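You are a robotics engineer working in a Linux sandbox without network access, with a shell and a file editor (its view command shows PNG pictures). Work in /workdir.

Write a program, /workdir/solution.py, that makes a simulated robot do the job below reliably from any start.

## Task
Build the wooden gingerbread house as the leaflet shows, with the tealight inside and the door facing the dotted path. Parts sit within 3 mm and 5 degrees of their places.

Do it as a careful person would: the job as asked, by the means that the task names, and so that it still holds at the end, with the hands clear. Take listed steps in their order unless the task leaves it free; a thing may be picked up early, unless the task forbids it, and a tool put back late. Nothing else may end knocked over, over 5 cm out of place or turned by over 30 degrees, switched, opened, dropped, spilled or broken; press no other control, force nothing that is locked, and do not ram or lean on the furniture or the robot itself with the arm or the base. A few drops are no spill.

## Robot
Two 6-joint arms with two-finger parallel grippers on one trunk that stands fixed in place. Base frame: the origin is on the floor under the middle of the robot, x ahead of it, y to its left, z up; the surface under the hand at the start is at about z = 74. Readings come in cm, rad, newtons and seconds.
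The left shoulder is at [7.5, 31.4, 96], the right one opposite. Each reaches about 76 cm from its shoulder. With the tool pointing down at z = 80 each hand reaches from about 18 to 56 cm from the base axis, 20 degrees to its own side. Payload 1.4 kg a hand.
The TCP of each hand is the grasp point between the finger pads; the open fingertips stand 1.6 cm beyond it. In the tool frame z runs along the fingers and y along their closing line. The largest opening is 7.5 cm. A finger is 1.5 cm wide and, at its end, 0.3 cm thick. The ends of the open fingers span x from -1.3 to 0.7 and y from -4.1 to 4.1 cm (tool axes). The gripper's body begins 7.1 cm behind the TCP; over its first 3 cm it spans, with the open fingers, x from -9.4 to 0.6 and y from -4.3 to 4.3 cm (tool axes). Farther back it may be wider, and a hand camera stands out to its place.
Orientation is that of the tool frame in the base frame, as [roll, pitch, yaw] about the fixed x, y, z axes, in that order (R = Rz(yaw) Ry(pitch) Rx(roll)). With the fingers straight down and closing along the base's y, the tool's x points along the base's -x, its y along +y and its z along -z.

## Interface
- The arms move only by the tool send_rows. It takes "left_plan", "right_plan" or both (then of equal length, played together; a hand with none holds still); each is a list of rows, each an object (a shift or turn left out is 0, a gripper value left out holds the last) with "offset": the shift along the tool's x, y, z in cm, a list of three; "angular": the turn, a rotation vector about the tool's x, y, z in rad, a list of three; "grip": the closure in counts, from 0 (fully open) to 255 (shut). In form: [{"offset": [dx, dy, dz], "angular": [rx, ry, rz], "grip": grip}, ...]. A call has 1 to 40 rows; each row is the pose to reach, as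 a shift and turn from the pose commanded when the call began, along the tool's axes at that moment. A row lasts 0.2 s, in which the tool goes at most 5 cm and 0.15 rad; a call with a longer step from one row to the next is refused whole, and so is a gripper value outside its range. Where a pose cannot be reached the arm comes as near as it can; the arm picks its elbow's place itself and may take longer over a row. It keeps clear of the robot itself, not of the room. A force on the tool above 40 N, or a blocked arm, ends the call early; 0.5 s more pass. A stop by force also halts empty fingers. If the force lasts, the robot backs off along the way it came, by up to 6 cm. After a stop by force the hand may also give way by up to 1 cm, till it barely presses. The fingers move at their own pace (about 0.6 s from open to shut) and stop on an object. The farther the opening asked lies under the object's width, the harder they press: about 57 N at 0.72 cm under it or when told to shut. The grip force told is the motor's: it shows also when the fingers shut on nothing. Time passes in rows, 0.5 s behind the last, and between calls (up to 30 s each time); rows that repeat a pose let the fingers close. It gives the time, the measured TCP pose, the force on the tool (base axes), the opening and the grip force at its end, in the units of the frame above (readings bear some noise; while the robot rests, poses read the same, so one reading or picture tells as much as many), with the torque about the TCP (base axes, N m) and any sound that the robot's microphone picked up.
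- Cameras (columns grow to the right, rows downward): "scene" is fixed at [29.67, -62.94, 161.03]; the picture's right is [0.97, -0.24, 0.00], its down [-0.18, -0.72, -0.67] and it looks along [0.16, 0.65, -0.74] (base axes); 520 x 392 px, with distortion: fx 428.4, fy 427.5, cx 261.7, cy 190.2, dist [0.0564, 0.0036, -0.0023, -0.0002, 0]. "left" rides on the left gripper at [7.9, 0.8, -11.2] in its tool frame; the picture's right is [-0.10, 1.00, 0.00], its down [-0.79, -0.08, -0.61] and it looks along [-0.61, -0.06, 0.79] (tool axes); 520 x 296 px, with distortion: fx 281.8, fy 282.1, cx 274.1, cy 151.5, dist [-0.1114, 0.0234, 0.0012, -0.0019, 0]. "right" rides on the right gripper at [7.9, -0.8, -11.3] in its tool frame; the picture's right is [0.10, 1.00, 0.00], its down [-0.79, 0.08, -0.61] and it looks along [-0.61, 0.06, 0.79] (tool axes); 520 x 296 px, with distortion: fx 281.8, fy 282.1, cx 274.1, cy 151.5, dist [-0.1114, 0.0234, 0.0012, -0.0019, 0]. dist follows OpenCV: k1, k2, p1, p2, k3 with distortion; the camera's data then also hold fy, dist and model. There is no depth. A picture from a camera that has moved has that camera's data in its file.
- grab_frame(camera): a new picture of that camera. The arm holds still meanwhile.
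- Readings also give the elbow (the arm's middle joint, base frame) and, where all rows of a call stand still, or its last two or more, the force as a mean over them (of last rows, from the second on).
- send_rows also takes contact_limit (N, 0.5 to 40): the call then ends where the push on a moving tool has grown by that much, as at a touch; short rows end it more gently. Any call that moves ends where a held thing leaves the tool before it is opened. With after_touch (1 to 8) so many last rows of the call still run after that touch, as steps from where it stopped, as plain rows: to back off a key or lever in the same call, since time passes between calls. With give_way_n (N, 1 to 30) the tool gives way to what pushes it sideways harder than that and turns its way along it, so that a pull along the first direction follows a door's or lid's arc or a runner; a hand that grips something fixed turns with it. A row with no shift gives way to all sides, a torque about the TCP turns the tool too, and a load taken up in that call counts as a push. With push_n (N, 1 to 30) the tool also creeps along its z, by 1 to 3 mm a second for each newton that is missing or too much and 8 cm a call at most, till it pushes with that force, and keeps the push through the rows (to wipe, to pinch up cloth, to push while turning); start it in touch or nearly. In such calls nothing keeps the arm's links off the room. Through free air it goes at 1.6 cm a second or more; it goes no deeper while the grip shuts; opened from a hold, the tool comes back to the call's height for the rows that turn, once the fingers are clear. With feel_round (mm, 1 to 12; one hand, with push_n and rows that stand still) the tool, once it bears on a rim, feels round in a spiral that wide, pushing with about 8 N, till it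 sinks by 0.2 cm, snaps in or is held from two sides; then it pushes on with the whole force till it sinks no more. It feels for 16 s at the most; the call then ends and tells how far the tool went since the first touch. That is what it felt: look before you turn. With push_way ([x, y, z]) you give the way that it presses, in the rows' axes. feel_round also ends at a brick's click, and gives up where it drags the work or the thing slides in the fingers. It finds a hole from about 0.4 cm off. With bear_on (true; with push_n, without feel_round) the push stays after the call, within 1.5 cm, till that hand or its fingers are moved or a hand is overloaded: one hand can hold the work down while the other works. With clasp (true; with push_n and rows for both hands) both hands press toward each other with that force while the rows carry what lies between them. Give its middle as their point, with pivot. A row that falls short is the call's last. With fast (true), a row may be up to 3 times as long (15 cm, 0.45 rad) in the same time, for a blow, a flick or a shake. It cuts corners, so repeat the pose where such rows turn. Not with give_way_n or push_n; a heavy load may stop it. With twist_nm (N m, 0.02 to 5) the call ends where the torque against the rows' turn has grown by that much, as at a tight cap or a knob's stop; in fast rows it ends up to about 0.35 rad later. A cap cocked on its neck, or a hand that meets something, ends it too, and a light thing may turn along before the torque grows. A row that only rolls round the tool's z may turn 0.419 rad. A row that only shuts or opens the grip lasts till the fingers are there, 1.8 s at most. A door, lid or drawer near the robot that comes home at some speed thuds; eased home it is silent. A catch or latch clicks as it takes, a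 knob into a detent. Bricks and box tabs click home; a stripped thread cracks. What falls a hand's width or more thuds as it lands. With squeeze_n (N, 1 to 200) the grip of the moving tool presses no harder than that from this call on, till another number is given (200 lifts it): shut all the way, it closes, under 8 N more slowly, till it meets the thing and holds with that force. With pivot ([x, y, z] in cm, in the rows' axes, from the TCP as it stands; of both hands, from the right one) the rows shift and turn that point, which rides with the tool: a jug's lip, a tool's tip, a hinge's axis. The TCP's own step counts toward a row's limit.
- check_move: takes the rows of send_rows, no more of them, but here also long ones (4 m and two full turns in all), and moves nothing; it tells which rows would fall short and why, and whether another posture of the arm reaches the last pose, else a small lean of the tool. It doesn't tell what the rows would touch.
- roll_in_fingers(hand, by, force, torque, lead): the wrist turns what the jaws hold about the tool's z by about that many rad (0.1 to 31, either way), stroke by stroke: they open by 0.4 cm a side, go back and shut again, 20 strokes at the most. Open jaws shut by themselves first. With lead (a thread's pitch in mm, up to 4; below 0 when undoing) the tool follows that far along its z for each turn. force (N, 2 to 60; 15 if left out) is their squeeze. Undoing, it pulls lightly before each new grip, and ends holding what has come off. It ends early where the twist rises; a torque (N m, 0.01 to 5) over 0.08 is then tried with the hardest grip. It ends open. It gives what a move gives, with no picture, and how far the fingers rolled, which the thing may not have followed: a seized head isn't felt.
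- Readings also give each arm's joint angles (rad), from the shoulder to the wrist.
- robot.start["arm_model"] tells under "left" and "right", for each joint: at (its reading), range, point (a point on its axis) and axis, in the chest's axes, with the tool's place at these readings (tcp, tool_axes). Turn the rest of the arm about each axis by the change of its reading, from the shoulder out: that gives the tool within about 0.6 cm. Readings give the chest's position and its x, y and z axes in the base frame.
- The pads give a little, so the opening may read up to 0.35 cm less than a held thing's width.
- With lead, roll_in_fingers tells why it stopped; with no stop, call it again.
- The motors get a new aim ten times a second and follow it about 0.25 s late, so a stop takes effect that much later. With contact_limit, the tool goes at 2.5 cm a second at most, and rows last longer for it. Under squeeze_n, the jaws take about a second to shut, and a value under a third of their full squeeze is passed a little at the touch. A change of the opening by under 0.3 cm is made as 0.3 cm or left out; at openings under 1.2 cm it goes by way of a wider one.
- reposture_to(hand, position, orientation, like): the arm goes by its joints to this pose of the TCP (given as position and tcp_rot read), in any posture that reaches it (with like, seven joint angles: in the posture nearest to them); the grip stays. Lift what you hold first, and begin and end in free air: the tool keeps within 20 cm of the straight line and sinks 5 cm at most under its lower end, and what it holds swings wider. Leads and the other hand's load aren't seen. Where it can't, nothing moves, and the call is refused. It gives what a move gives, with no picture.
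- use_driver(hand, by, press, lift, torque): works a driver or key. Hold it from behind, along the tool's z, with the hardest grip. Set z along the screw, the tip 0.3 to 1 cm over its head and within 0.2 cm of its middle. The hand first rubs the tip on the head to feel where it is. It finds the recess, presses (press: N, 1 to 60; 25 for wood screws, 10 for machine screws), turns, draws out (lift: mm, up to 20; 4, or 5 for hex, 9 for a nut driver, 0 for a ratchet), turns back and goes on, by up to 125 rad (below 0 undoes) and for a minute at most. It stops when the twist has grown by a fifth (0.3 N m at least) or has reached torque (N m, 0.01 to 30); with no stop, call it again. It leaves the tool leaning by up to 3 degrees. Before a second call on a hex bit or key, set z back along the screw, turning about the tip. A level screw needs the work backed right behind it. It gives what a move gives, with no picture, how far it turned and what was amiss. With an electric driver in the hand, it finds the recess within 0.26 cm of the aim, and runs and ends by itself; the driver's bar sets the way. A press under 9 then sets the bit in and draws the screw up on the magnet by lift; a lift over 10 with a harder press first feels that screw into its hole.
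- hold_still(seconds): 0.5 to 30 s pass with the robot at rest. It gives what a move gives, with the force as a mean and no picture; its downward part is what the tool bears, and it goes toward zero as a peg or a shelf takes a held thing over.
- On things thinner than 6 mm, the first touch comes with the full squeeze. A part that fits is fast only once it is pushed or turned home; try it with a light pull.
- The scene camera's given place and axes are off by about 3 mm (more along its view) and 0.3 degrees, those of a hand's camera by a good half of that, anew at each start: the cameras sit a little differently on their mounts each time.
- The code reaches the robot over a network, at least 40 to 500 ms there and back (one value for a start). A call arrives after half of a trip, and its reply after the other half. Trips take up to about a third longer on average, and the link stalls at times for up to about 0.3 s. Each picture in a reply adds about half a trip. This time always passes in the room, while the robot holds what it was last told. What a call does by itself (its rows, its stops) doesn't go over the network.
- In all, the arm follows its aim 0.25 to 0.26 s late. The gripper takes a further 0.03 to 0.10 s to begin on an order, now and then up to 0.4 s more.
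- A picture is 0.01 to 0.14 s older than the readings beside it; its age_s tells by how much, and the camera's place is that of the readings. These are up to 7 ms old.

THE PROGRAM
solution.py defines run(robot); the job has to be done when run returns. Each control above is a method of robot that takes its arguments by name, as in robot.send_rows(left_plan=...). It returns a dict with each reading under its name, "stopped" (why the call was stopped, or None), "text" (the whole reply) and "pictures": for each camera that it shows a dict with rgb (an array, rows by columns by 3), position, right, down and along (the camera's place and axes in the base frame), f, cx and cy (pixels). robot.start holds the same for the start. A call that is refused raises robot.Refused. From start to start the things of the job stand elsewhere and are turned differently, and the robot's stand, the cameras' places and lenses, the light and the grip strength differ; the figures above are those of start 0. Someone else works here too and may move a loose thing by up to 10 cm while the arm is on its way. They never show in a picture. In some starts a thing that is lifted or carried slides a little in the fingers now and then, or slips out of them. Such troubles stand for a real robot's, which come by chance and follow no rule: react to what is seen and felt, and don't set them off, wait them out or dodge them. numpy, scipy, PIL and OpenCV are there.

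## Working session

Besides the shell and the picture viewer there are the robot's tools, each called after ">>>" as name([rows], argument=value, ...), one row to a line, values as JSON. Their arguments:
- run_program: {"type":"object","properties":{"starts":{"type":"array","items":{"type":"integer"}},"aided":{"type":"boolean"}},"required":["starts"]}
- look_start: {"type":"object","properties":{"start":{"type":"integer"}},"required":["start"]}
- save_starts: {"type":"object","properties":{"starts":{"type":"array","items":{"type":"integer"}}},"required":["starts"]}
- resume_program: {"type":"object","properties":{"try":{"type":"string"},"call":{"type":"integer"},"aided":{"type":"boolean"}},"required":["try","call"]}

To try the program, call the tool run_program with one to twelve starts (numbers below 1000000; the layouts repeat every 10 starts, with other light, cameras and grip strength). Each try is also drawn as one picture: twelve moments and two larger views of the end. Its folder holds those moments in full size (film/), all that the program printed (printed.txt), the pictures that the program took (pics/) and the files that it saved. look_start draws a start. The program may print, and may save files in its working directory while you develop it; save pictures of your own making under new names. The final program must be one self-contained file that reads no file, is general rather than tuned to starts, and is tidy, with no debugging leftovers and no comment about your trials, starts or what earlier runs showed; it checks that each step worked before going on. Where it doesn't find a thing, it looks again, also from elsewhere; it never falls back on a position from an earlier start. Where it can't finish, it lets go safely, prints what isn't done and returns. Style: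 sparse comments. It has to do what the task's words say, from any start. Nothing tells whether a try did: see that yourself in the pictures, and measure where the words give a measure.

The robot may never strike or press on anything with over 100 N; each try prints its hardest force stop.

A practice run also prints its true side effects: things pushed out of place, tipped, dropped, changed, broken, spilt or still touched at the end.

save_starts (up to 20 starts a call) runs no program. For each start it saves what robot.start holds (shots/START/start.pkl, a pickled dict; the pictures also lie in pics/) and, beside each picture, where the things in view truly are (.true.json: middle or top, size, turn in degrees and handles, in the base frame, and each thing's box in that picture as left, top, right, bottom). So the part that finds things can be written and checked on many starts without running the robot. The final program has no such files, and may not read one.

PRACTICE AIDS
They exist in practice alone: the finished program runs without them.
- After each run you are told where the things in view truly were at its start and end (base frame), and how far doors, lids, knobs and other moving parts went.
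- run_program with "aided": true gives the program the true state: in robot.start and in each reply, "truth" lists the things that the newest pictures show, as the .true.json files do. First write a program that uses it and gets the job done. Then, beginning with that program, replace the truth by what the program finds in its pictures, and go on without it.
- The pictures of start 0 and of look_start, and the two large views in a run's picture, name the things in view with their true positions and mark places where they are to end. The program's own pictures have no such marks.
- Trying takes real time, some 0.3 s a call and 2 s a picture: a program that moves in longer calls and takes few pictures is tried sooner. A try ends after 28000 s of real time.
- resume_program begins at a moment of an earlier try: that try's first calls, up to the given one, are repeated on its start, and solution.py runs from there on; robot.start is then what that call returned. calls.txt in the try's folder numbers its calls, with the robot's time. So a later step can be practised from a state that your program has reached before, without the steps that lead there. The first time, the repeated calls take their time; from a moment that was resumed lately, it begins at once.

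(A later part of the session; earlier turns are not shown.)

```bash
cd /workdir && cat src/i_see.py src/h_find.py
```

```text
# ---------------------------------------------------------------- keeping track of the kit

KIT = ['base', 'holder', 'roof panel', 'roof panel', 'tealight', 'lamp post', 'fir', 'fir', 'ridge bar', 'chimney']
SLOTS = [('side wall', -5.8, -2.4), ('side wall', 5.8, -2.4), ('door gable', -5.8, 2.4), ('window gable', 5.8, 2.4)]
# How far a piece may be from where it is expected, in cm and degrees along its own axes.
ON_TABLE, IN_HOLDER = np.array([(.15, .15, .002, .01, .01, 1), (.3, .06, .02, 3, .3, 1)])
IN_HAND, IN_PLACE = np.array([(.1, .1, .1, 1, 1, 1), (.1, .1, .08, 1.2, 1.2, 1)])
ASKEW, SLIP = np.array([(.15, .15, .2, 3, 3, 1), (.5, .03, .5, .7, 7, .7)])


class Thing(Body):
    """A piece of the kit: on the table, in the holder, in a hand or on the base."""

    def __init__(self, name):
        self.name, self.frame, self.depth, self.origin = name, Frame(np.eye(4)), 0, None
        super().__init__(SHAPES[name], self.frame)
        self.put(None, ON_TABLE)

    def put(self, under, play, home=None):
        self.frame.T = self.T if under is None else inv(under.T) @ self.T
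        self.chain = (self.frame,) if under is None else (under, self.frame)
        self.play, self.home = play * [1, 1, 1, 1, 1, .01 if self.name in ROUND else 1], home

    def lay(self, play):
        self.put(None, play)
        self.frame.T = on_table(spot_of(self.T))[0]


def share(things):
    return sum(thing.matched for thing in things) / max(sum(thing.edges for thing in things), 1)


class Room:
    """Where the arms and the pieces are, as the pictures tell."""

    def __init__(self, robot):
        self.robot, self.built, self.minded = robot, [], None
        self.arms = {side: Arm(robot, side) for side in ('left', 'right')}
        self.things = [Thing(name) for name in KIT]
        self.lost, (self.base, self.holder) = list(self.things), self.things[:2]
        for name, x, y in SLOTS:
            wall = Thing(name)
            wall.frame.T = wall.origin = shift(x, y, .8)
            wall.put(self.holder.frame, IN_HOLDER, wall.origin)
            self.things.append(wall)

    def all(self, *names):
        return [thing for thing in self.things if thing.name in names]

    def riders(self, *carriers):
        return [thing for thing in self.things if any(carrier.frame in thing.chain for carrier in carriers)]

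    def other(self, arm):
        return next(other for other in self.arms.values() if other is not arm)

    def fixed(self, *left_out):
        shelf = Body([SHELF], Frame(np.eye(4)), tracked=False, margin=1.5)
        return [thing for thing in self.things if thing not in left_out] + [shelf]

    def bodies(self, *left_out):
        arms = [body for arm in self.arms.values() for body in arm.bodies()]
        return self.fixed(*self.riders(*self.lost, *left_out)) + arms

    def view(self, arm):
        """A picture, taken once the hand has come to rest."""
        for slack in (1, 1.5, 2, 2):
            picture = self.robot.grab_frame(camera=arm.side)['pictures'][arm.side]
            if within(arm.reading @ arm.mount.prior, camera_pose(picture), (.14, .14, .14, .35, .35, .35), slack):
                break
            arm.read(self.robot.hold_still(seconds=.5))
        return View(picture, arm.tool, arm.mount)

    def look(self, *arms):
        """Updates all poses from new pictures; a change that spoils the plan is trouble."""
        before = {thing: thing.T for thing in self.things if len(thing.chain) == 1 and thing not in self.lost}
        self.study([self.view(arm) for arm in arms])
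        moved = [thing for thing, T in before.items() if norm(gap(thing.T, T)[:3]) > 1.5]
        moved += [thing for thing in self.riders(*self.lost) if thing is self.minded]
        if moved and self.minded:
            raise Trouble(f'the {moved[0].name} has moved')

    def study(self, views):
        for thing in self.things:
            thing.frame.loosen(thing.play, thing.home)
        for arm in self.arms.values():
            arm.expect()
        for view in views:
            if np.trace(view.chain[0].cover[:3, :3]) > .25 ** 2:
                hunt([view], self.bodies(), view.chain[0])
        fit(views, self.bodies())
        for arm in self.arms.values():
            if arm.held:
                self.follow_slip(views, arm.held)
        self.lost += [thing for thing in self.things if thing not in self.lost and self.gone(views, thing)]
        for thing in [thing for thing in self.things if thing in self.lost]:
            if self.seek(views, thing):
                self.lost.remove(thing)
        self.sort_gables(views)
        for arm in self.arms.values():
            arm.learn()

    def backup(self):
        """Returns a call that undoes all changes of pose from now on."""
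        items = self.things + [thing.frame for thing in self.things] + [arm.tool for arm in self.arms.values()]
        saved = [(item, dict(vars(item))) for item in items]
        return lambda: [vars(item).update(values) for item, values in saved]

    def follow_slip(self, views, part):
        undo, before, back = self.backup(), part.matched, inv(part.frame.T)
        carry = np.kron(np.eye(2), back[:3, :3])
        carry[:3, 3:] = skew(back[:3, 3]) @ back[:3, :3]
        part.frame.loosen(carry @ np.diag(sizes(SLIP) ** 2) @ carry.T)
        hunt(views, self.bodies(), part.frame)
        if not within(part.frame.prior, part.frame.T, 1.5 * IN_HAND):
            part.frame.loosen(2 * part.play)
            fit(views, self.bodies())
        if part.matched < 1.1 * before + 10:
            undo()

    def sort_gables(self, views):
        pair = self.all(*WALLS[1:])
        edges, before = sum(gable.edges for gable in pair), share(pair)
        if all(gable in self.riders(self.holder) for gable in pair) and edges > 150 and before < .8:
            undo = self.backup()
            for gable, slot in zip(pair, [gable.origin for gable in pair[::-1]]):
                gable.origin = gable.home = gable.frame.T = slot
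                gable.frame.loosen(gable.play)
            fit(views, self.bodies())
            if share(pair) < before + .12:
                undo()

    def search(self, thing):
        return Search([(rider.solids, inv(thing.T) @ rider.T) for rider in self.riders(thing)], thing.name in ROUND)

    def gone(self, views, thing):
        """Whether a thing on the table is plainly missing from its place."""
        group = self.riders(thing)
        edges = sum(rider.edges for rider in group)
        if len(thing.chain) > 1 or edges < 25 or share(group) > .6:
            return False
        search = self.search(thing)
        alike, shown = np.hstack([search.compare(Backdrop(view, self.bodies(thing)), spot_of(thing.T))
                                  for view in views])
        if (shown > .55).any() and alike[shown > .55].max() < min(.6, 1.05 - share(group)):
            return True
        return edges > 50 and share(group) < .3

    def seek(self, views, thing):
        """Searches the pictures for a lost thing; a likely place has to stand a fit."""
        search, group, undo, found = self.search(thing), self.riders(thing), self.backup(), []
        for view in views:
            for score, T in search.best(Backdrop(view, self.bodies()), WORKPLACE):
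                if score > (.42 if thing is self.base else .6):
                    thing.frame.T = T
                    thing.frame.loosen(thing.play * [10, 10, 1, 1, 1, 5])
                    fit(views, self.bodies() + group, ((10, 6), (5, 3), (3, 2)))
                    score = search.scores(Backdrop(view, self.bodies()), spot_of(thing.T))[0]
                    if score > .6 and score + share(group) / 2 > .97:
                        found.append((score + share(group), self.backup()))
                    undo()
        if found:
            max(found, key=lambda pair: pair[0])[1]()
        return bool(found)


# ---------------------------------------------------------------- finding things

SIGHT = pose(np.transpose([EY, EZ, EX]))
WORKPLACE = (17, -48), (80, 58)


def on_table(spots):
    """Poses from rows of x, y and heading."""
    T = np.tile(np.eye(4), (len(spots), 1, 1))
    T[:, :3, :3], T[:, :2, 3], T[:, 2, 3] = about(EZ, spots[:, 2]), spots[:, :2], TABLE
    return T


def spot_of(T):
    return np.array([[*T[:2, 3], heading(T) * DEG]])


class Backdrop:
    """A picture's colours, measured against the cloth, and where no known body shows in it."""

    def __init__(self, view, bodies):
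        self.view, self.camera = view, view.T
        owner = draw(view.lens, view.T, [(body.solids, body.T) for body in bodies])[2][::Lens.FINE, ::Lens.FINE]
        free = cv2.erode(np.float32(owner < 0), np.ones((5, 5)), borderValue=0)
        table = np.mgrid[30:66:2, -40:50:2, TABLE:TABLE + 1].reshape(3, -1).T
        seen = sampled(np.dstack([view.rgb, free]), view.pixels(table)[None])[0]
        cloth = np.median(seen[seen[:, 3] > .5, :3], 0) if (seen[:, 3] > .5).sum() > 20 else CLOTH
        self.layers = np.dstack([shades(cv2.GaussianBlur(view.rgb, (0, 0), .7) * np.float32(CLOTH) / cloth), free])


def shades(rgb):
    return (np.log(rgb + 25) @ np.array([[.3, 1.1, .5], [.3, -1.1, .5], [.3, 0, -1]])).astype(np.float32)


class Search:
    """Looks for a group of shapes by the colours at points on them and on the cloth around."""

    LENS = Lens(dict(rgb=np.empty((64, 64)), f=160, fy=160, cx=31.5, cy=31.5, dist=np.zeros(5)))

    def __init__(self, pieces, is_round=False):
        corners = np.vstack([apply(T, solid.corners) for solids, T in pieces for solid in solids])
        self.pieces, self.is_round, self.middle = pieces, is_round, (corners.min(0) + corners.max(0)) / 2
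        self.radius = norm(corners - self.middle, axis=1).max()
        self.pattern = functools.cache(self.pattern)

    def pattern(self, azimuth, slope):
        halo = .45 + .06 * self.radius
        far = 5.2 * (self.radius + halo)
        camera = shift(*self.middle) @ spin(EZ, azimuth) @ spin(EY, slope) @ shift(-far) @ SIGHT
        colour, depth, owner = draw(self.LENS, camera, self.pieces)
        scale = 320 / far
        near = cv2.erode(depth, cv2.getStructuringElement(cv2.MORPH_ELLIPSE, (2 * int(halo * scale) + 1,) * 2))
        colour = shades(cv2.GaussianBlur(colour, (0, 0), .15 * scale))
        telling = (norm(colour - cv2.GaussianBlur(colour, (0, 0), scale), axis=2) + .08) * (near < 1e3)
        some = np.random.default_rng(0).choice(telling.size, 500, p=telling.ravel() / telling.sum(dtype=float))
        points = self.LENS.grid.reshape(3, -1).T[some] * np.where(owner < 0, near, depth).ravel()[some, None]
        return apply(camera, points), colour.reshape(-1, 3)[some]

    def compare(self, backdrop, spots, count=500):
        poses = on_table(spots)
        way = poses[:, :3, :3] @ self.middle + poses[:, :3, 3] - backdrop.camera[:3, 3]
        azimuth = np.arctan2(way[:, 1], way[:, 0])
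        if self.is_round:
            poses[:, :3, :3] = about(EZ, azimuth)
        azimuth = 0 * azimuth if self.is_round else azimuth - spots[:, 2]
        slope = np.arcsin(-way[:, 2] / norm(way, axis=1))
        kinds = (np.round(azimuth / DEG / 20) % 18 * 10 + np.round(slope / DEG / 12)).astype(int)
        poses, results = (inv(backdrop.camera) @ poses).astype(np.float32), np.zeros((2, len(spots)))
        for kind in np.unique(kinds):
            points, wanted = (part[:count] for part in self.pattern(kind // 10 * 20, kind % 10 * 12))
            for mine in np.array_split(np.flatnonzero(kinds == kind), (kinds == kind).sum() // 20000 + 1):
                seen = points.astype(np.float32) @ poses[mine, :3, :3].swapaxes(1, 2) + poses[mine, None, :3, 3]
                seen = sampled(backdrop.layers, backdrop.view.lens.pixels(seen))
                results[:, mine] = agreement(seen[..., :3], wanted, seen[..., 3:])
        return results

    def scores(self, backdrop, spots, count=500):
        alike, shown = self.compare(backdrop, spots, count)
        return alike * np.interp(shown, (.3, .55, 1), (0, .9, 1))

    def best(self, backdrop, region, most=3):
        """The likeliest poses on the table within the region's corners, each with its score."""
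        step = np.array([.5, .5, 7]) if self.is_round else np.array([1, 1, min(1.6 / self.radius, .25)])
        spots = np.mgrid[region[0][0]:region[1][0]:step[0], region[0][1]:region[1][1]:step[1],
                         0:2 * np.pi:step[2]].reshape(3, -1).T
        middles = backdrop.view.pixels(np.c_[spots[:, :2], np.full(len(spots), TABLE + self.middle[2])])
        spots = spots[(abs(middles / backdrop.view.lens.size[::-1] - .5) < .5).all(1)]
        if not len(spots):
            return []
        spots = spots[np.argsort(-self.scores(backdrop, spots, 40))[:2500]]
        spots, found, rng = spots[np.argsort(-self.scores(backdrop, spots, 200))], [], np.random.default_rng(0)
        while len(spots) and len(found) < 2 * most + 2:
            spot = spots[0]
            spots = spots[(norm(spots[:, :2] - spot[:2], axis=1) > 2) | (np.cos(spots[:, 2] - spot[2]) < .8)]
            for size in (.6, .3, .12):
                tries = np.vstack([spot, spot + size * step * rng.normal(size=(60, 3))])
                scores = self.scores(backdrop, tries)
                spot = tries[scores.argmax()]
            found.append((scores.max(), on_table(spot[None])[0]))
        return sorted(found, key=lambda pair: -pair[0])[:most]


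def agreement(seen, wanted, free):
    """How alike in pattern and contrast the free samples are, and what share of them is free."""
    total = free.sum(1, keepdims=True) + 1e-3
    a, b = (colours - (colours * free).sum(1, keepdims=True) / total for colours in (seen, wanted))
    ab, aa, bb = ((x * y * free).sum((1, 2)) + 1e-6 for x, y in ((a, b), (a, a), (b, b)))
    return ab / (aa * bb) ** .25 / np.sqrt((aa + bb) / 2), total[:, 0, 0] / free.shape[1]
```

```bash
cd /workdir && cat dev/hook.py dev/e0.py dev/view.py dev/lg.sh dev/sum.sh; ls runs | tail -15
```

```text
# ================================================================ development only
import pickle, time, traceback, os, sys
np.set_printoptions(precision=2, suppress=True, linewidth=200)
LOG = open('log.txt', 'w', buffering=1)
T0 = time.time()
def say(*a): print('%5.0f c%-4d' % (time.time() - T0, PROXY.count if PROXY else 0), *a, file=LOG)
PROXY = None
SNAPS = open('snaps.pkl', 'wb')
class Proxy:
    def __init__(s, robot): s.robot, s.count, s.start, s.Refused, s.truth, s.pics = robot, 0, robot.start, robot.Refused, {}, []
    def __getattr__(s, name):
        def call(**k):
            s.count += 1
            r = getattr(s.robot, name)(**k)
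            if name == 'grab_frame':
                c = k['camera']; s.pics.append((s.count, c, {a: b for a, b in r['pictures'][c].items() if a != 'rgb'})); s.last_truth = r.get('truth')
            elif r.get('stopped') or any('out of reach' in x for x in r): say('STOP', name, r.get('stopped'), [x for x in r if 'out of reach' in x])
            extra = [x for x in r if 'sound' in x or 'heard' in x]
            if extra: say('SOUND', {x: r[x] for x in extra})
            return r
        return call
ARM_KEYS = 'drag sag bias doubt q slack aim width reading way_out'.split()
def snapshot(job):
    frames = {a.tool: a.side for a in job.arms.values()}; frames.update({t.frame: i for i, t in enumerate(job.things)})
    return pickle.loads(pickle.dumps(dict(
        arms={n: dict({k: getattr(a, k) for k in ARM_KEYS}, tool=a.tool.T, mount=a.mount.T, held=job.things.index(a.held) if a.held else None) for n, a in job.arms.items()},
        things=[dict(name=t.name, T=t.frame.T, under=frames[t.chain[0]] if len(t.chain) > 1 else None, play=t.play, home=t.home, depth=t.depth, origin=t.origin, edges=t.edges, matched=t.matched) for t in job.things],
        built=[job.things.index(t) for t in job.built], lost=[job.things.index(t) for t in job.lost])))
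def restore(job, s):
    job.things = [Thing(t['name']) for t in s['things']]; job.base, job.holder = job.things[:2] or (0, 0)
    for t, d in zip(job.things, s['things']):
        u = d['under']; t.play, t.home, t.depth, t.origin, t.frame.T = d['play'], d['home'], d['depth'], d.get('origin'), d['T']
        if u is not None: t.chain = (job.arms[u].tool if isinstance(u, str) else job.things[u].frame, t.frame)
    for n, d in s['arms'].items():
        a = job.arms[n]
        for k in ARM_KEYS: setattr(a, k, d[k].copy() if hasattr(d.get(k), 'copy') else d.get(k))
        if len(a.bias) == 15: a.bias = np.insert(a.bias, 9, .003); a.doubt = np.insert(np.insert(a.doubt, 9, 0, 0), 9, 0, 1); a.doubt[9, 9] = .001 ** 2; a.slack /= .003
        a.tool.T, a.mount.T, a.held = d['tool'], d['mount'], None if d['held'] is None else job.things[d['held']]
    job.built, job.lost = [job.things[i] for i in s['built']], [job.things[i] for i in s.get('lost', [])]
def six(v): return '[%s]' % ' '.join(['%.2f' % x for x in v[:3]] + ['%.1f' % (x / DEG) for x in v[3:]])
def wrap(cls, name, before=None, after=None):
    old = getattr(cls, name)
    def new(self, *a, **k):
        x = before(self, *a, **k) if before else None
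        r = old(self, *a, **k)
        if after: after(self, x, r, *a, **k)
        return r
    setattr(cls, name, new)
def after_study(job, before, r, views, *a, **k):
    pics = [next(x for x in PROXY.pics[::-1] if job.arms[x[1]].tool is v.chain[0]) for v in views]
    pickle.dump(dict(kind='look', call=PROXY.count, pics=pics, before=before, after=snapshot(job)), SNAPS); SNAPS.flush()
    say('  look', '+'.join(c[0] for n, c, p in pics), ' '.join('%s:%d/%d' % (t.name[:2], t.matched, t.edges) for t in job.things if t.edges > 40 and t not in job.riders(*job.lost)),
        '|', ' '.join(a.side[0] + six(a.tool.moved()) for a in job.arms.values() if any(c == a.side for n, c, p in pics)),
        *['| held' + six(offset(before['things'][job.things.index(a.held)]['T'], a.held.frame.T)) for a in job.arms.values() if a.held], *['LOST ' + t.name for t in job.lost])
wrap(Room, 'study', lambda job, *a, **k: snapshot(job), after_study)
_within = within
def within(goal, T, tolerance, share=1.):
    r = _within(goal, T, tolerance, share)
    who = sys._getframe(1).f_code.co_name
    if who == 'align' or who == 'sits' and share == 1: say('    ' + who, six(offset(goal, T)), 'ok' if r else '')
    return r
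wrap(Job, 'pick', lambda job, arm, part, taken: say('PICK', arm.side, part.name, part.T[:3, 3], 'tool z', (part.T @ taken)[:3, 2]))
wrap(Job, 'place', lambda job, arm, *a: say('PLACE', arm.held.name))
wrap(Job, 'put_back', lambda job, arm, *a: say('!PUT BACK', arm.held.name))
wrap(Job, 'watch', None, lambda job, x, r, arm, *a, **k: say('  watcher', len(r), (job.other(arm).T @ job.other(arm).mount.T)[:3, 3], (job.other(arm).T @ job.other(arm).mount.T)[:3, 2]))
wrap(Arm, 'jaws', None, lambda arm, x, r, w: say('  jaws', arm.side, w, '->', arm.width, arm.reply[arm.side + '_gripper_force']))
wrap(Arm, 'travel', None, lambda arm, x, r, stops, **k: stops and say('  travel', arm.side, len(stops), 'to', arm.T[:3, 3], 'qerr', ((arm.q - stops[-1]) * 1000).round().astype(int)))
wrap(Arm, 'slide', lambda arm, goal, **k: offset(goal, arm.T), lambda arm, x, r, goal, **k: say('    slide', six(x), '->', six(offset(goal, arm.T)), 'F', arm.reply[arm.side + '_force'], 'w', arm.width))
wrap(Arm, 'turn_by', lambda arm, step, free=True: arm.q, lambda arm, x, r, step, free=True: free or say('    dip', (step[:2] * 1000).round(), '->', ((arm.q - x) * 1000).round(), 'F', arm.reply[arm.side + '_force']))
wrap(Arm, 'press', lambda arm, p, f: arm.q, lambda arm, x, r, p, f: say('    press %.0f' % norm(f), ((arm.q - x) * 1000).round()))
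wrap(Job, 'sink', lambda *a: say('  sink'), lambda *a: say('  sunk'))
def after_seat(job, x, r, name, place):
    for a in job.arms.values():
        if a.held and getattr(job, '_told', None) != PROXY.count and PROXY.pics and PROXY.pics[-1][0] == PROXY.count: job._told = PROXY.count; say('    part', six(offset(r, a.held.T)))
wrap(Job, 'seat', None, after_seat)
def after_follow(arm, x, r, path, free=True):
    pickle.dump(dict(kind='move', side=arm.side, call=PROXY.count, free=free, q0=x[0], drag=x[1], sag=x[2], slack=x[3], path=np.array(path), q1=arm.q, aim=arm.aim, force=arm.reply[arm.side + '_force'], held=arm.held.name if arm.held else None), SNAPS)
wrap(Arm, 'follow', lambda arm, *a, **k: (arm.q.copy(), arm.drag.copy(), arm.sag.copy(), arm.slack), after_follow)
wrap(Arm, 'find_mount', None, lambda arm, x, r, p: say('  mount', arm.side, six(arm.mount.moved())))
wrap(Job, 'relay', lambda job, f, l, least: say('RELAY', least))
wrap(Job, 'begin', lambda job: mark(job, -1))
wrap(Job, 'build', lambda job, *a: mark(job, len(job.built)), lambda job, *a: report(job))
wrap(Job, 'recover', lambda job: pickle.dump(dict(kind='state', call=PROXY.count, after=snapshot(job)), SNAPS))
wrap(Room, 'seek', lambda job, v, t: t.T, lambda job, x, r, v, t: r and say('  %sfound' % '!'[:int(x[2, 3] > 1)], t.name, x[:2, 3], '->', t.T[:2, 3], '%.1f' % heading(t.T)))
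wrap(Room, 'gone', None, lambda job, x, r, v, t: r and say('  !gone', t.name, t.matched, t.edges))
wrap(Room, 'follow_slip', lambda job, v, p: (p.frame.T, p.matched), lambda job, x, r, v, p: x[0] is p.frame.T or say('  !slip', six(offset(x[0], p.frame.T)), x[1], '->', p.matched))
wrap(Trouble, '__init__', lambda e, *a: say('!TROUBLE', *a))
def mark(job, step):
    pickle.dump(dict(kind='step', step=step, call=PROXY.count, after=snapshot(job), **({'start': dict(PROXY.start)} if not hasattr(job, '_marked') else {})), SNAPS); SNAPS.flush()
    job._marked = 1; say('STEP', step)
def report(job):
    say('   built', ' '.join(t.name[:2] + six(offset(t.home, t.frame.T)) for t in job.built[-3:]), 'play', [round(a.play * 1e3, 1) for a in job.arms.values()])
experiment = run
def run(robot):
    global PROXY
    PROXY = Proxy(robot)
    try: experiment(PROXY)
    except Exception: say('!CRASH', traceback.format_exc()); print('crash')
    say('END')
def resumed(robot):
    import base64
    d = pickle.loads(base64.b64decode(RESUME)); start = d['start']
    for p in start['pictures'].values(): p['rgb'] = np.zeros(p['rgb'], np.uint8)
    class Still:
        Refused = robot.Refused
        def reposture_to(s, **k): return start
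    still = Still(); still.start = start; robot.start = start
    job = Job(still); job.robot = robot; robot.count = d['call']
    for a in job.arms.values(): a.robot = robot
    restore(job, d['after']); mark(job, -1)
    return job
import sys,os,pickle,glob
os.environ.setdefault('OMP_NUM_THREADS','1')
sys.path.insert(0,'/workdir')
from my.dev import *
_h=open('/workdir/dev/hook.py').read()
exec(_h[_h.index('ARM_KEYS ='):_h.index('def wrap(')])
class Run:
    def __init__(s,name):
        s.dir=glob.glob(f'/workdir/runs/{name}*')[0] if not name.startswith('/') else name;s.recs=[]
        with open(s.dir+'/snaps.pkl','rb') as f:
            try:
                while 1:s.recs.append(pickle.load(f))
            except EOFError:pass
        s.looks={r['call']:r for r in s.recs if r['kind']=='look'}
        s.start=[r for r in s.recs if 'start' in r][0]['start']
        class R:
            start=s.start
            class Refused(Exception):pass
            def reposture_to(x,**k):return s.start
        s.job=Job(R())
    def pic(s,n,c,p):
        if not hasattr(s,'files'):
            fs=sorted((f for f in glob.glob(s.dir+'/pics/*.png') if int(os.path.basename(f).split('_')[0])),key=lambda f:int(os.path.basename(f).split('_')[0]))
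            off=0
            ns=[int(l.split()[0]) for l in open(s.dir+'/calls.txt') if 'grab_frame' in l][-len(fs):];s.files=dict(zip(ns,fs))
            if len(ns)!=len(fs):print('pictures',len(ns),len(fs))
        f=s.files[n];assert c in f[-10:]
        return dict(p,rgb=cv2.imread(f)[:,:,::-1])
    def load(s,call,when='after'):
        r=s.looks[call];j=s.job;restore(j,r[when])
        return [View(s.pic(n,c,p),j.arms[c].tool,j.arms[c].mount) for n,c,p in r['pics']]
    def show(s,calls,out='/tmp/v.png',k=2,when='after',dots=False,cols=2,crop=None,refit=False):
        ims=[];lab=[]
        for c in calls:
            vs=s.load(c,'before' if refit else when)
            if refit: s.job.study(vs)
            B=s.job.bodies()
            for v,(n,cam,p) in zip(vs,s.looks[c]['pics']):
                sets=None
                if dots:
                    sets=edge_sets([v],B)
                    for e in sets:e.match(2)
                im=overlay(v,B,k,sets)
                if crop:
                    held=[a.held for a in s.job.arms.values() if a.held]
                    t=held[0] if held else s.job.built[-1]
                    u=(v.pixels(t.corners().mean(0))+.5)*k;u=np.array(im.shape[1::-1])-u
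                    im=cv2.getRectSubPix(im,(crop,crop*3//4),tuple(map(float,u)))
                ims.append(im[::-1,::-1].copy() if cam=='scene' else im);lab.append(f'{n} {cam}')
        mont(ims,cols,out,1,lab)
if __name__=='__main__':
    kw=dict(a.split('=') for a in sys.argv[3:]);Run(sys.argv[1]).show(eval(sys.argv[2]+','),**{k:eval(v) for k,v in kw.items()})
#!/bin/bash
# lg.sh RUN_START FROM TO : log lines by call, short
awk -v a=$2 -v b=$3 '{c=substr($2,2)+0; if(c>=a&&c<=b){$1="";print}}' /workdir/runs/$1*/log.txt | sed -E 's/ LOST.*//; s/\b0\././g; s/-0\./-./g' | cut -c1-${4:-230}
#!/bin/bash
# sum.sh RUN : events of every start of a batch
for d in /workdir/runs/$1_*; do echo -n "== ${d##*start} "; grep -E '!|STOP|SOUND|STEP|END' $d/log.txt | grep -v -E 'c[0-9] +!found base|it sank and bears' | awk '{ $1=""; print }' | sed -E 's/ c[0-9]+ STEP (.*)/S\1/; s/!found (.*) \[.*->.*/found \1/; s/!//; s/TROUBLE /T:/' | cut -c1-70 | uniq -f1 | tr '\n' ';' | sed -E 's/(S-?[0-9]+;)+(S[0-9]+;)/\2/g'; echo; done
027_start165
027_start166
027_start167
027_start168
027_start169
028_start170
028_start171
028_start172
028_start173
028_start174
028_start175
028_start176
028_start177
028_start178
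028_start179
```

```bash
cd /workdir && bash dev/lg.sh 028_start179 85 215 170 | head -120
```

```text
 c88 look l ho:247/271 la:135/138 fi:69/80 fi:135/166 si:157/193 do:132/135 wi:287/302 | l[.02 .04 .02 -.1 .0 .1]
 c88 align [.12 -.05 -.11 -3.5 -2.0 1.6]
 c92 look l ho:229/261 la:137/139 fi:70/80 fi:146/171 si:123/174 do:155/161 wi:280/299 | l[.00 -.02 -.01 .1 .1 -.1]
 c92 align [.02 -.08 -.08 -3.6 -2.1 -.1]
 c94 look l ho:231/258 la:138/139 fi:77/85 fi:145/175 si:135/183 do:161/165 wi:276/294 | l[-.00 -.01 -.01 .0 .0 -.0]
 c94 align [.03 -.04 -.10 -3.6 -2.1 .4] ok
 c95 jaws left 0 -> .51 53.0
 c96 slide [2.02 .41 1.59 .0 .0 .0] -> [.44 .20 .32 -.2 .1 .5] F [3.3, -2.1, -1.4] w .51
 c97 !gone holder 19 159
 c97 look l la:130/133 fi:77/81 fi:154/171 si:134/237 | l[.06 .01 .02 .0 .0 -.0] | held[-.00 -.07 .03 -.2 -.5 .4]
 c97 PLACE side wall
 c97 part [-10.44 24.30 1.17 5.9 -7.3 -89.1]
 c99 travel left 3 to [58.27 -2.04 88.04] qerr [ -3 -3 9 10 -10 -1]
 c100 jaws right 7.5 -> 7.49 .0
 c101 travel right 1 to [ 60.98 -17.85 83.41] qerr [ 1 5 -10 5 5 -1]
 c101 watcher 2 [ 59.75 -31.02 88. ] [ .06 .95 -.3 ]
 c103 look l+r ba:354/444 ro:310/323 te:34/44 ri:332/332 si:514/558 | l[.33 .04 .03 -.1 .5 .7] r[-.05 -.15 -.07 -.3 -.3 .3] | held[-.05 -.03 .03 -.2 -.7 -.3]
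 c103 part [-.78 .25 6.92 .5 .7 -1.6]
 c104 slide [-.02 .25 -1.00 .9 .7 1.4] -> [-.07 .05 -.24 .0 .1 -.2] F [-4.2, 2.3, -.5] w .51
 c108 look l+r ba:345/440 ro:318/323 te:35/43 ri:303/303 si:513/554 | l[.16 .09 .07 -.2 .2 .3] r[.01 -.07 -.04 -.0 -.1 .1] | held[.01 -.02 -.01 -.1 .1 -.3]
 c108 part [-.03 .11 6.32 -.1 .1 -.1]
 c108 align [-.09 .14 .02 -.1 .1 -.1]
 c111 look l+r ba:324/427 ro:320/327 te:37/45 ri:281/281 si:520/553 | l[.05 .02 .02 -.0 .0 .1] r[-.00 -.04 -.04 -.0 -.1 .0] | held[.00 .00 .01 -.1 .0 .1]
 c111 part [-.01 .03 6.32 -.9 .1 .5]
 c111 align [-.07 .06 .02 -.9 .1 .5] ok
 c111 sink
 c112 dip [ . 14.] -> [. 7. . . . .] F [-4.5, 2.5, .0]
 c114 look l+r ba:384/482 ro:311/320 te:36/43 ri:327/328 si:527/562 | l[.01 .01 -.00 -.0 .0 .1] r[-.01 -.03 -.03 .0 -.1 .0] | held[.00 -.00 -.01 -.0 -.1 -.0]
 c114 part [-.09 .08 5.91 -.7 .5 .5]
 c116 press 5 [ . 21. 12. -31. -1. .]
 c118 look l+r ba:496/621 ro:320/326 te:47/56 ri:383/393 si:482/526 | l[.03 .00 -.01 -.0 .2 .1] r[-.00 -.04 -.03 .0 -.1 .0] | held[.01 .02 -.01 .0 -.0 .2]
 c118 part [-.05 .02 4.64 -.7 .7 .6]
 c119 slide [-1.20 .08 -.92 -.0 .7 -1.0] -> [-.00 .07 .01 -.2 -.1 -.3] F [1.2, -.7, .2] w .51
 c123 look l+r ba:537/619 ro:353/371 te:65/103 ri:436/446 si:413/453 | l[.02 .01 .01 -.2 .0 .0] r[.04 .05 .02 -.1 .0 .1] | held[.02 .01 .01 .2 .0 .0]
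 c123 part [-.01 .06 3.14 .2 -.2 .4]
 c124 slide [-1.16 .04 -.94 -.4 -.2 -.1] -> [.10 -.08 .04 -.0 .1 -.1] F [-1.4, .9, -.8] w .51
 c126 look l+r ba:518/623 ro:406/440 te:78/117 ri:430/439 si:348/353 | l[-.03 .04 .02 -.2 .1 -.0] r[.01 .02 .01 -.1 .1 .1] | held[.02 .02 .01 .2 -.0 .2]
 c126 part [.00 .06 1.56 .2 .2 .4]
 c127 slide [-1.20 .03 -.91 -.5 .2 -.1] -> [-.18 .06 -.08 -.1 -.1 -.0] F [-.1, -.7, .9] w .51
 c129 look l+r ba:514/630 ro:447/467 te:55/114 ri:424/429 si:287/301 | l[.04 -.02 -.01 -.1 .2 .0] r[.00 -.01 .01 -.0 .0 .1] | held[.01 -.03 .01 -.2 -.1 -.0]
 c129 part [.01 .01 .24 -.1 -.0 .1]
 c130 slide [-.35 .01 -.26 -.0 -.0 -.1] -> [-.20 -.05 -.13 .1 -.2 -.1] F [-7.6, 5.7, 1.3] w .51
 c132 look l+r ba:521/631 ro:446/469 te:54/120 ri:417/422 si:286/296 | l[.02 .02 .01 -.1 .1 .0] r[.00 -.00 -.00 -.0 .0 .0] | held[-.01 -.01 .01 -.1 .0 -.2]
 c132 part [.04 -.00 .03 -.2 -.1 -.1]
 c132 sunk
 c133 jaws left 2.2 -> 2.21 .0
 c134 slide [-.07 -.02 3.49 .0 -.1 -.0] -> [.22 -.13 .23 -.3 -.1 -.0] F [2.7, -1.6, -1.1] w 2.21
 c136 look l+r ba:531/624 ro:513/529 te:61/95 ri:413/424 si:295/311 | l[.01 .06 .02 -.2 .1 .1] r[.01 .00 -.01 -.0 -.0 .0]
 c136 sits [.05 .05 .00 .1 .2 .4] ok
 c136 built te[-.02 .01 .02 .2 -.2 .0] si[.05 .05 .00 .1 .2 .4] play [np.float64(.8), np.float64(.8)]
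 c136 STEP 2
 c137 travel left 2 to [59.7 21.69 91.53] qerr [-1 3 -7 -1 6 1]
 c138 look l ba:226/237 fi:81/83 | l[.08 -.09 -.11 -.0 .0 -.0]
 c140 travel left 2 to [57.14 35.53 91.32] qerr [ 2 10 -9 -6 1 3]
 c141 look l la:101/103 fi:73/73 fi:81/83 | l[-.02 .01 -.06 .1 -.2 -.0]
 c143 travel left 2 to [59.18 25.08 91.06] qerr [ -1 14 -10 5 8 -7]
 c144 look l ba:106/107 fi:89/89 fi:84/89 | l[.06 -.00 -.07 -.1 .1 -.0]
 c145 travel left 1 to [24.87 30.34 91.69] qerr [ -2 -12 4 2 10 0]
 c146 look l ba:177/179 | l[-.04 -.04 -.16 .5 -.3 .1]
 c147 travel left 1 to [22.75 12.61 94.61] qerr [ 2 -10 -7 -5 0 1]
 c148 look l ba:297/306 fi:74/77 fi:63/68 | l[.00 .00 -.05 -.4 -.2 -.2]
 c149 travel right 1 to [ 53.77 -15.38 93.49] qerr [-2 5 4 -2 -1 -1]
 c150 look r ba:121/137 ro:116/117 ro:290/291 ri:234/234 ch:71/71 | r[.01 -.07 -.04 .1 -.0 .0]
 c150 !TROUBLE right arm: cannot get there
 c150 !TROUBLE the side wall is not to be seen
 c151 travel left 1 to [51.37 41.52 94.33] qerr [-4 -1 2 -2 -3 5]
 c152 look l la:86/89 fi:77/77 fi:73/76 | l[-.05 -.00 -.05 .1 -.2 -.1]
 c153 travel left 1 to [56.64 37.09 97.43] qerr [ 1 4 -10 -1 -3 -5]
 c154 look l la:69/72 fi:43/43 fi:58/58 | l[-.04 -.00 -.04 .1 -.1 -.0]
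 c155 travel left 1 to [53.73 19.02 94. ] qerr [ 0 7 1 -2 3 -1]
 c156 look l ba:140/147 fi:71/71 fi:79/79 | l[-.02 .00 -.07 -.1 -.1 .1]
 c157 travel left 1 to [26.54 27.64 91.72] qerr [ 1 0 -8 5 2 -1]
 c158 look l ba:323/325 fi:71/74 | l[-.00 -.05 -.14 .4 -.1 .2]
 c159 travel left 1 to [25.44 -.74 91.38] qerr [ 0 5 2 -1 -1 -2]
 c160 look l ba:41/53 ro:297/300 ro:299/308 ri:129/129 | l[-.14 -.01 .03 -.2 -.7 -.4]
 c161 travel right 1 to [ 59.33 -21.3 90.97] qerr [ -3 1 -2 -12 6 -8]
 c162 look r ba:104/104 ro:104/112 ro:290/294 ri:252/254 ch:52/54 | r[.07 -.04 -.02 .2 .1 .1]
 c162 !TROUBLE right arm: cannot get there
 c162 !TROUBLE the side wall is not to be seen
 c163 travel left 1 to [48.27 17.82 94.36] qerr [-5 4 -5 4 3 -7]
 c164 look l ba:281/302 fi:59/59 fi:70/70 | l[.01 .03 -.12 .1 -.1 .1]
 c165 travel left 1 to [51.29 15.63 94.21] qerr [ 1 5 -4 9 0 -2]
 c166 look l ba:260/283 fi:67/72 fi:77/77 | l[.02 .02 -.06 .0 -.1 .0]
 c167 travel left 1 to [53.88 18.96 94.43] qerr [ 0 4 -8 1 -1 4]
 c168 look l ba:143/150 fi:71/73 fi:77/77 | l[.03 .02 .02 -.1 .0 -.0]
 c169 travel left 1 to [29.23 25.58 91.57] qerr [ 0 -3 1 -3 4 0]
 c170 look l ba:97/98 fi:51/55 | l[-.01 -.05 -.06 .2 -.0 .1]
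 c170 !TROUBLE left arm: cannot get there
 c171 travel right 1 to [ 50.62 -17.32 93.67] qerr [ 4 1 4 -2 1 6]
 c172 look r ba:193/209 ro:277/278 ro:303/303 ri:224/225 ch:64/66 si:89/96 | r[-.00 -.02 -.02 -.1 -.0 -.2]
 c173 travel right 1 to [ 25.76 -30.81 90.95] qerr [-4 2 -7 -3 3 -2]
 c174 look r ro:123/128 | r[-.24 -.01 -.16 .0 -.4 -.1]
 c174 !TROUBLE the side wall is not to be seen
 c175 travel left 1 to [56.63 36.96 97.35] qerr [ 3 1 -2 -7 -3 3]
 c178 look l la:72/75 fi:43/43 fi:55/58 | l[-.07 .03 -.05 .1 -.2 -.1]
 c179 travel left 1 to [45.76 36.44 94.09] qerr [ 3 10 -5 4 -4 2]
 c180 look l la:73/73 fi:69/70 fi:60/60 | l[-.07 .05 -.02 -.0 -.2 -.2]
 c181 travel left 1 to [53.57 44.98 94.23] qerr [-1 5 -4 8 0 5]
 c182 look l la:91/92 fi:68/68 fi:67/72 | l[-.03 -.03 -.04 .2 -.2 .0]
 c183 travel left 1 to [25.14 31.3 91.67] qerr [-1 -3 -6 -1 2 -4]
 c184 look l | l[.00 .00 .00 .0 .0 .0]
 c185 travel left 1 to [35.75 15.88 94.45] qerr [ 4 -8 3 -4 0 -2]
 c186 look l ba:298/307 ro:85/86 te:49/54 ri:117/119 si:133/138 | l[-.01 .01 -.02 -.1 .1 -.1]
 c187 travel right 1 to [ 61.34 -34.92 90.98] qerr [ 0 1 -2 -2 -8 -2]
 c188 look r ro:307/311 ri:63/63 ch:46/46 | r[-.15 -.03 -.12 -.1 -.3 .0]
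 c189 travel right 1 to [ 33.24 -36.49 97.19] qerr [ -5 -15 -3 1 -6 0]
 c190 look r ba:200/207 ro:298/298 ro:93/93 ri:147/147 ch:61/62 si:162/166 | r[-.05 .08 .02 .2 -.3 .2]
 c190 !TROUBLE the side wall is not to be seen
 c192 travel left 1 to [59.67 21.77 91.68] qerr [-4 -4 1 -5 6 2]
 c193 look l ba:232/233 fi:81/81 | l[.01 -.05 -.09 -.0 -.0 .1]
 c195 travel left 2 to [61.27 34.77 91.55] qerr [ 2 1 -4 6 -1 2]
 c196 look l la:108/109 fi:44/50 | l[-.02 -.03 .01 .1 -.1 .0]
 c198 travel left 2 to [58.76 23.41 97.64] qerr [ -1 3 -15 10 0 -3]
 c199 look l ba:154/195 fi:67/67 fi:59/62 | l[-.03 -.04 -.01 .0 -.1 .0]
 c201 travel left 1 to [34.09 40.52 97.31] qerr [ 0 -10 10 -3 -2 -5]
 c202 !found holder [57.67 28.54] -> [56.73 29.1 ] -100.1
 c202 look l ba:43/43 ho:299/320 la:77/77 si:108/123 do:167/167 wi:180/193 | l[-.04 -.06 -.01 .2 -.0 -.1]
 c202 PICK left side wall [55.37 35.2 74.8 ] tool z [ .15 .69 -.71]
 c202 jaws left 2.2 -> 2.21 .1
 c203 travel left 1 to [50.21 24.7 87.3 ] qerr [-3 -7 12 -1 -6 0]
```

```bash
cd /workdir && cat /tmp/run.sh; /tmp/run.sh dev/view.py 028_start179 94,97,138,141,144,152,154,202 k=1 cols=3
```

```text
#!/bin/bash
cd /workdir; export OMP_NUM_THREADS=1 OPENBLAS_NUM_THREADS=1; python -c "import sys;sys.argv=sys.argv[1:];exec(open(sys.argv[0]).read())" "$@"
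```

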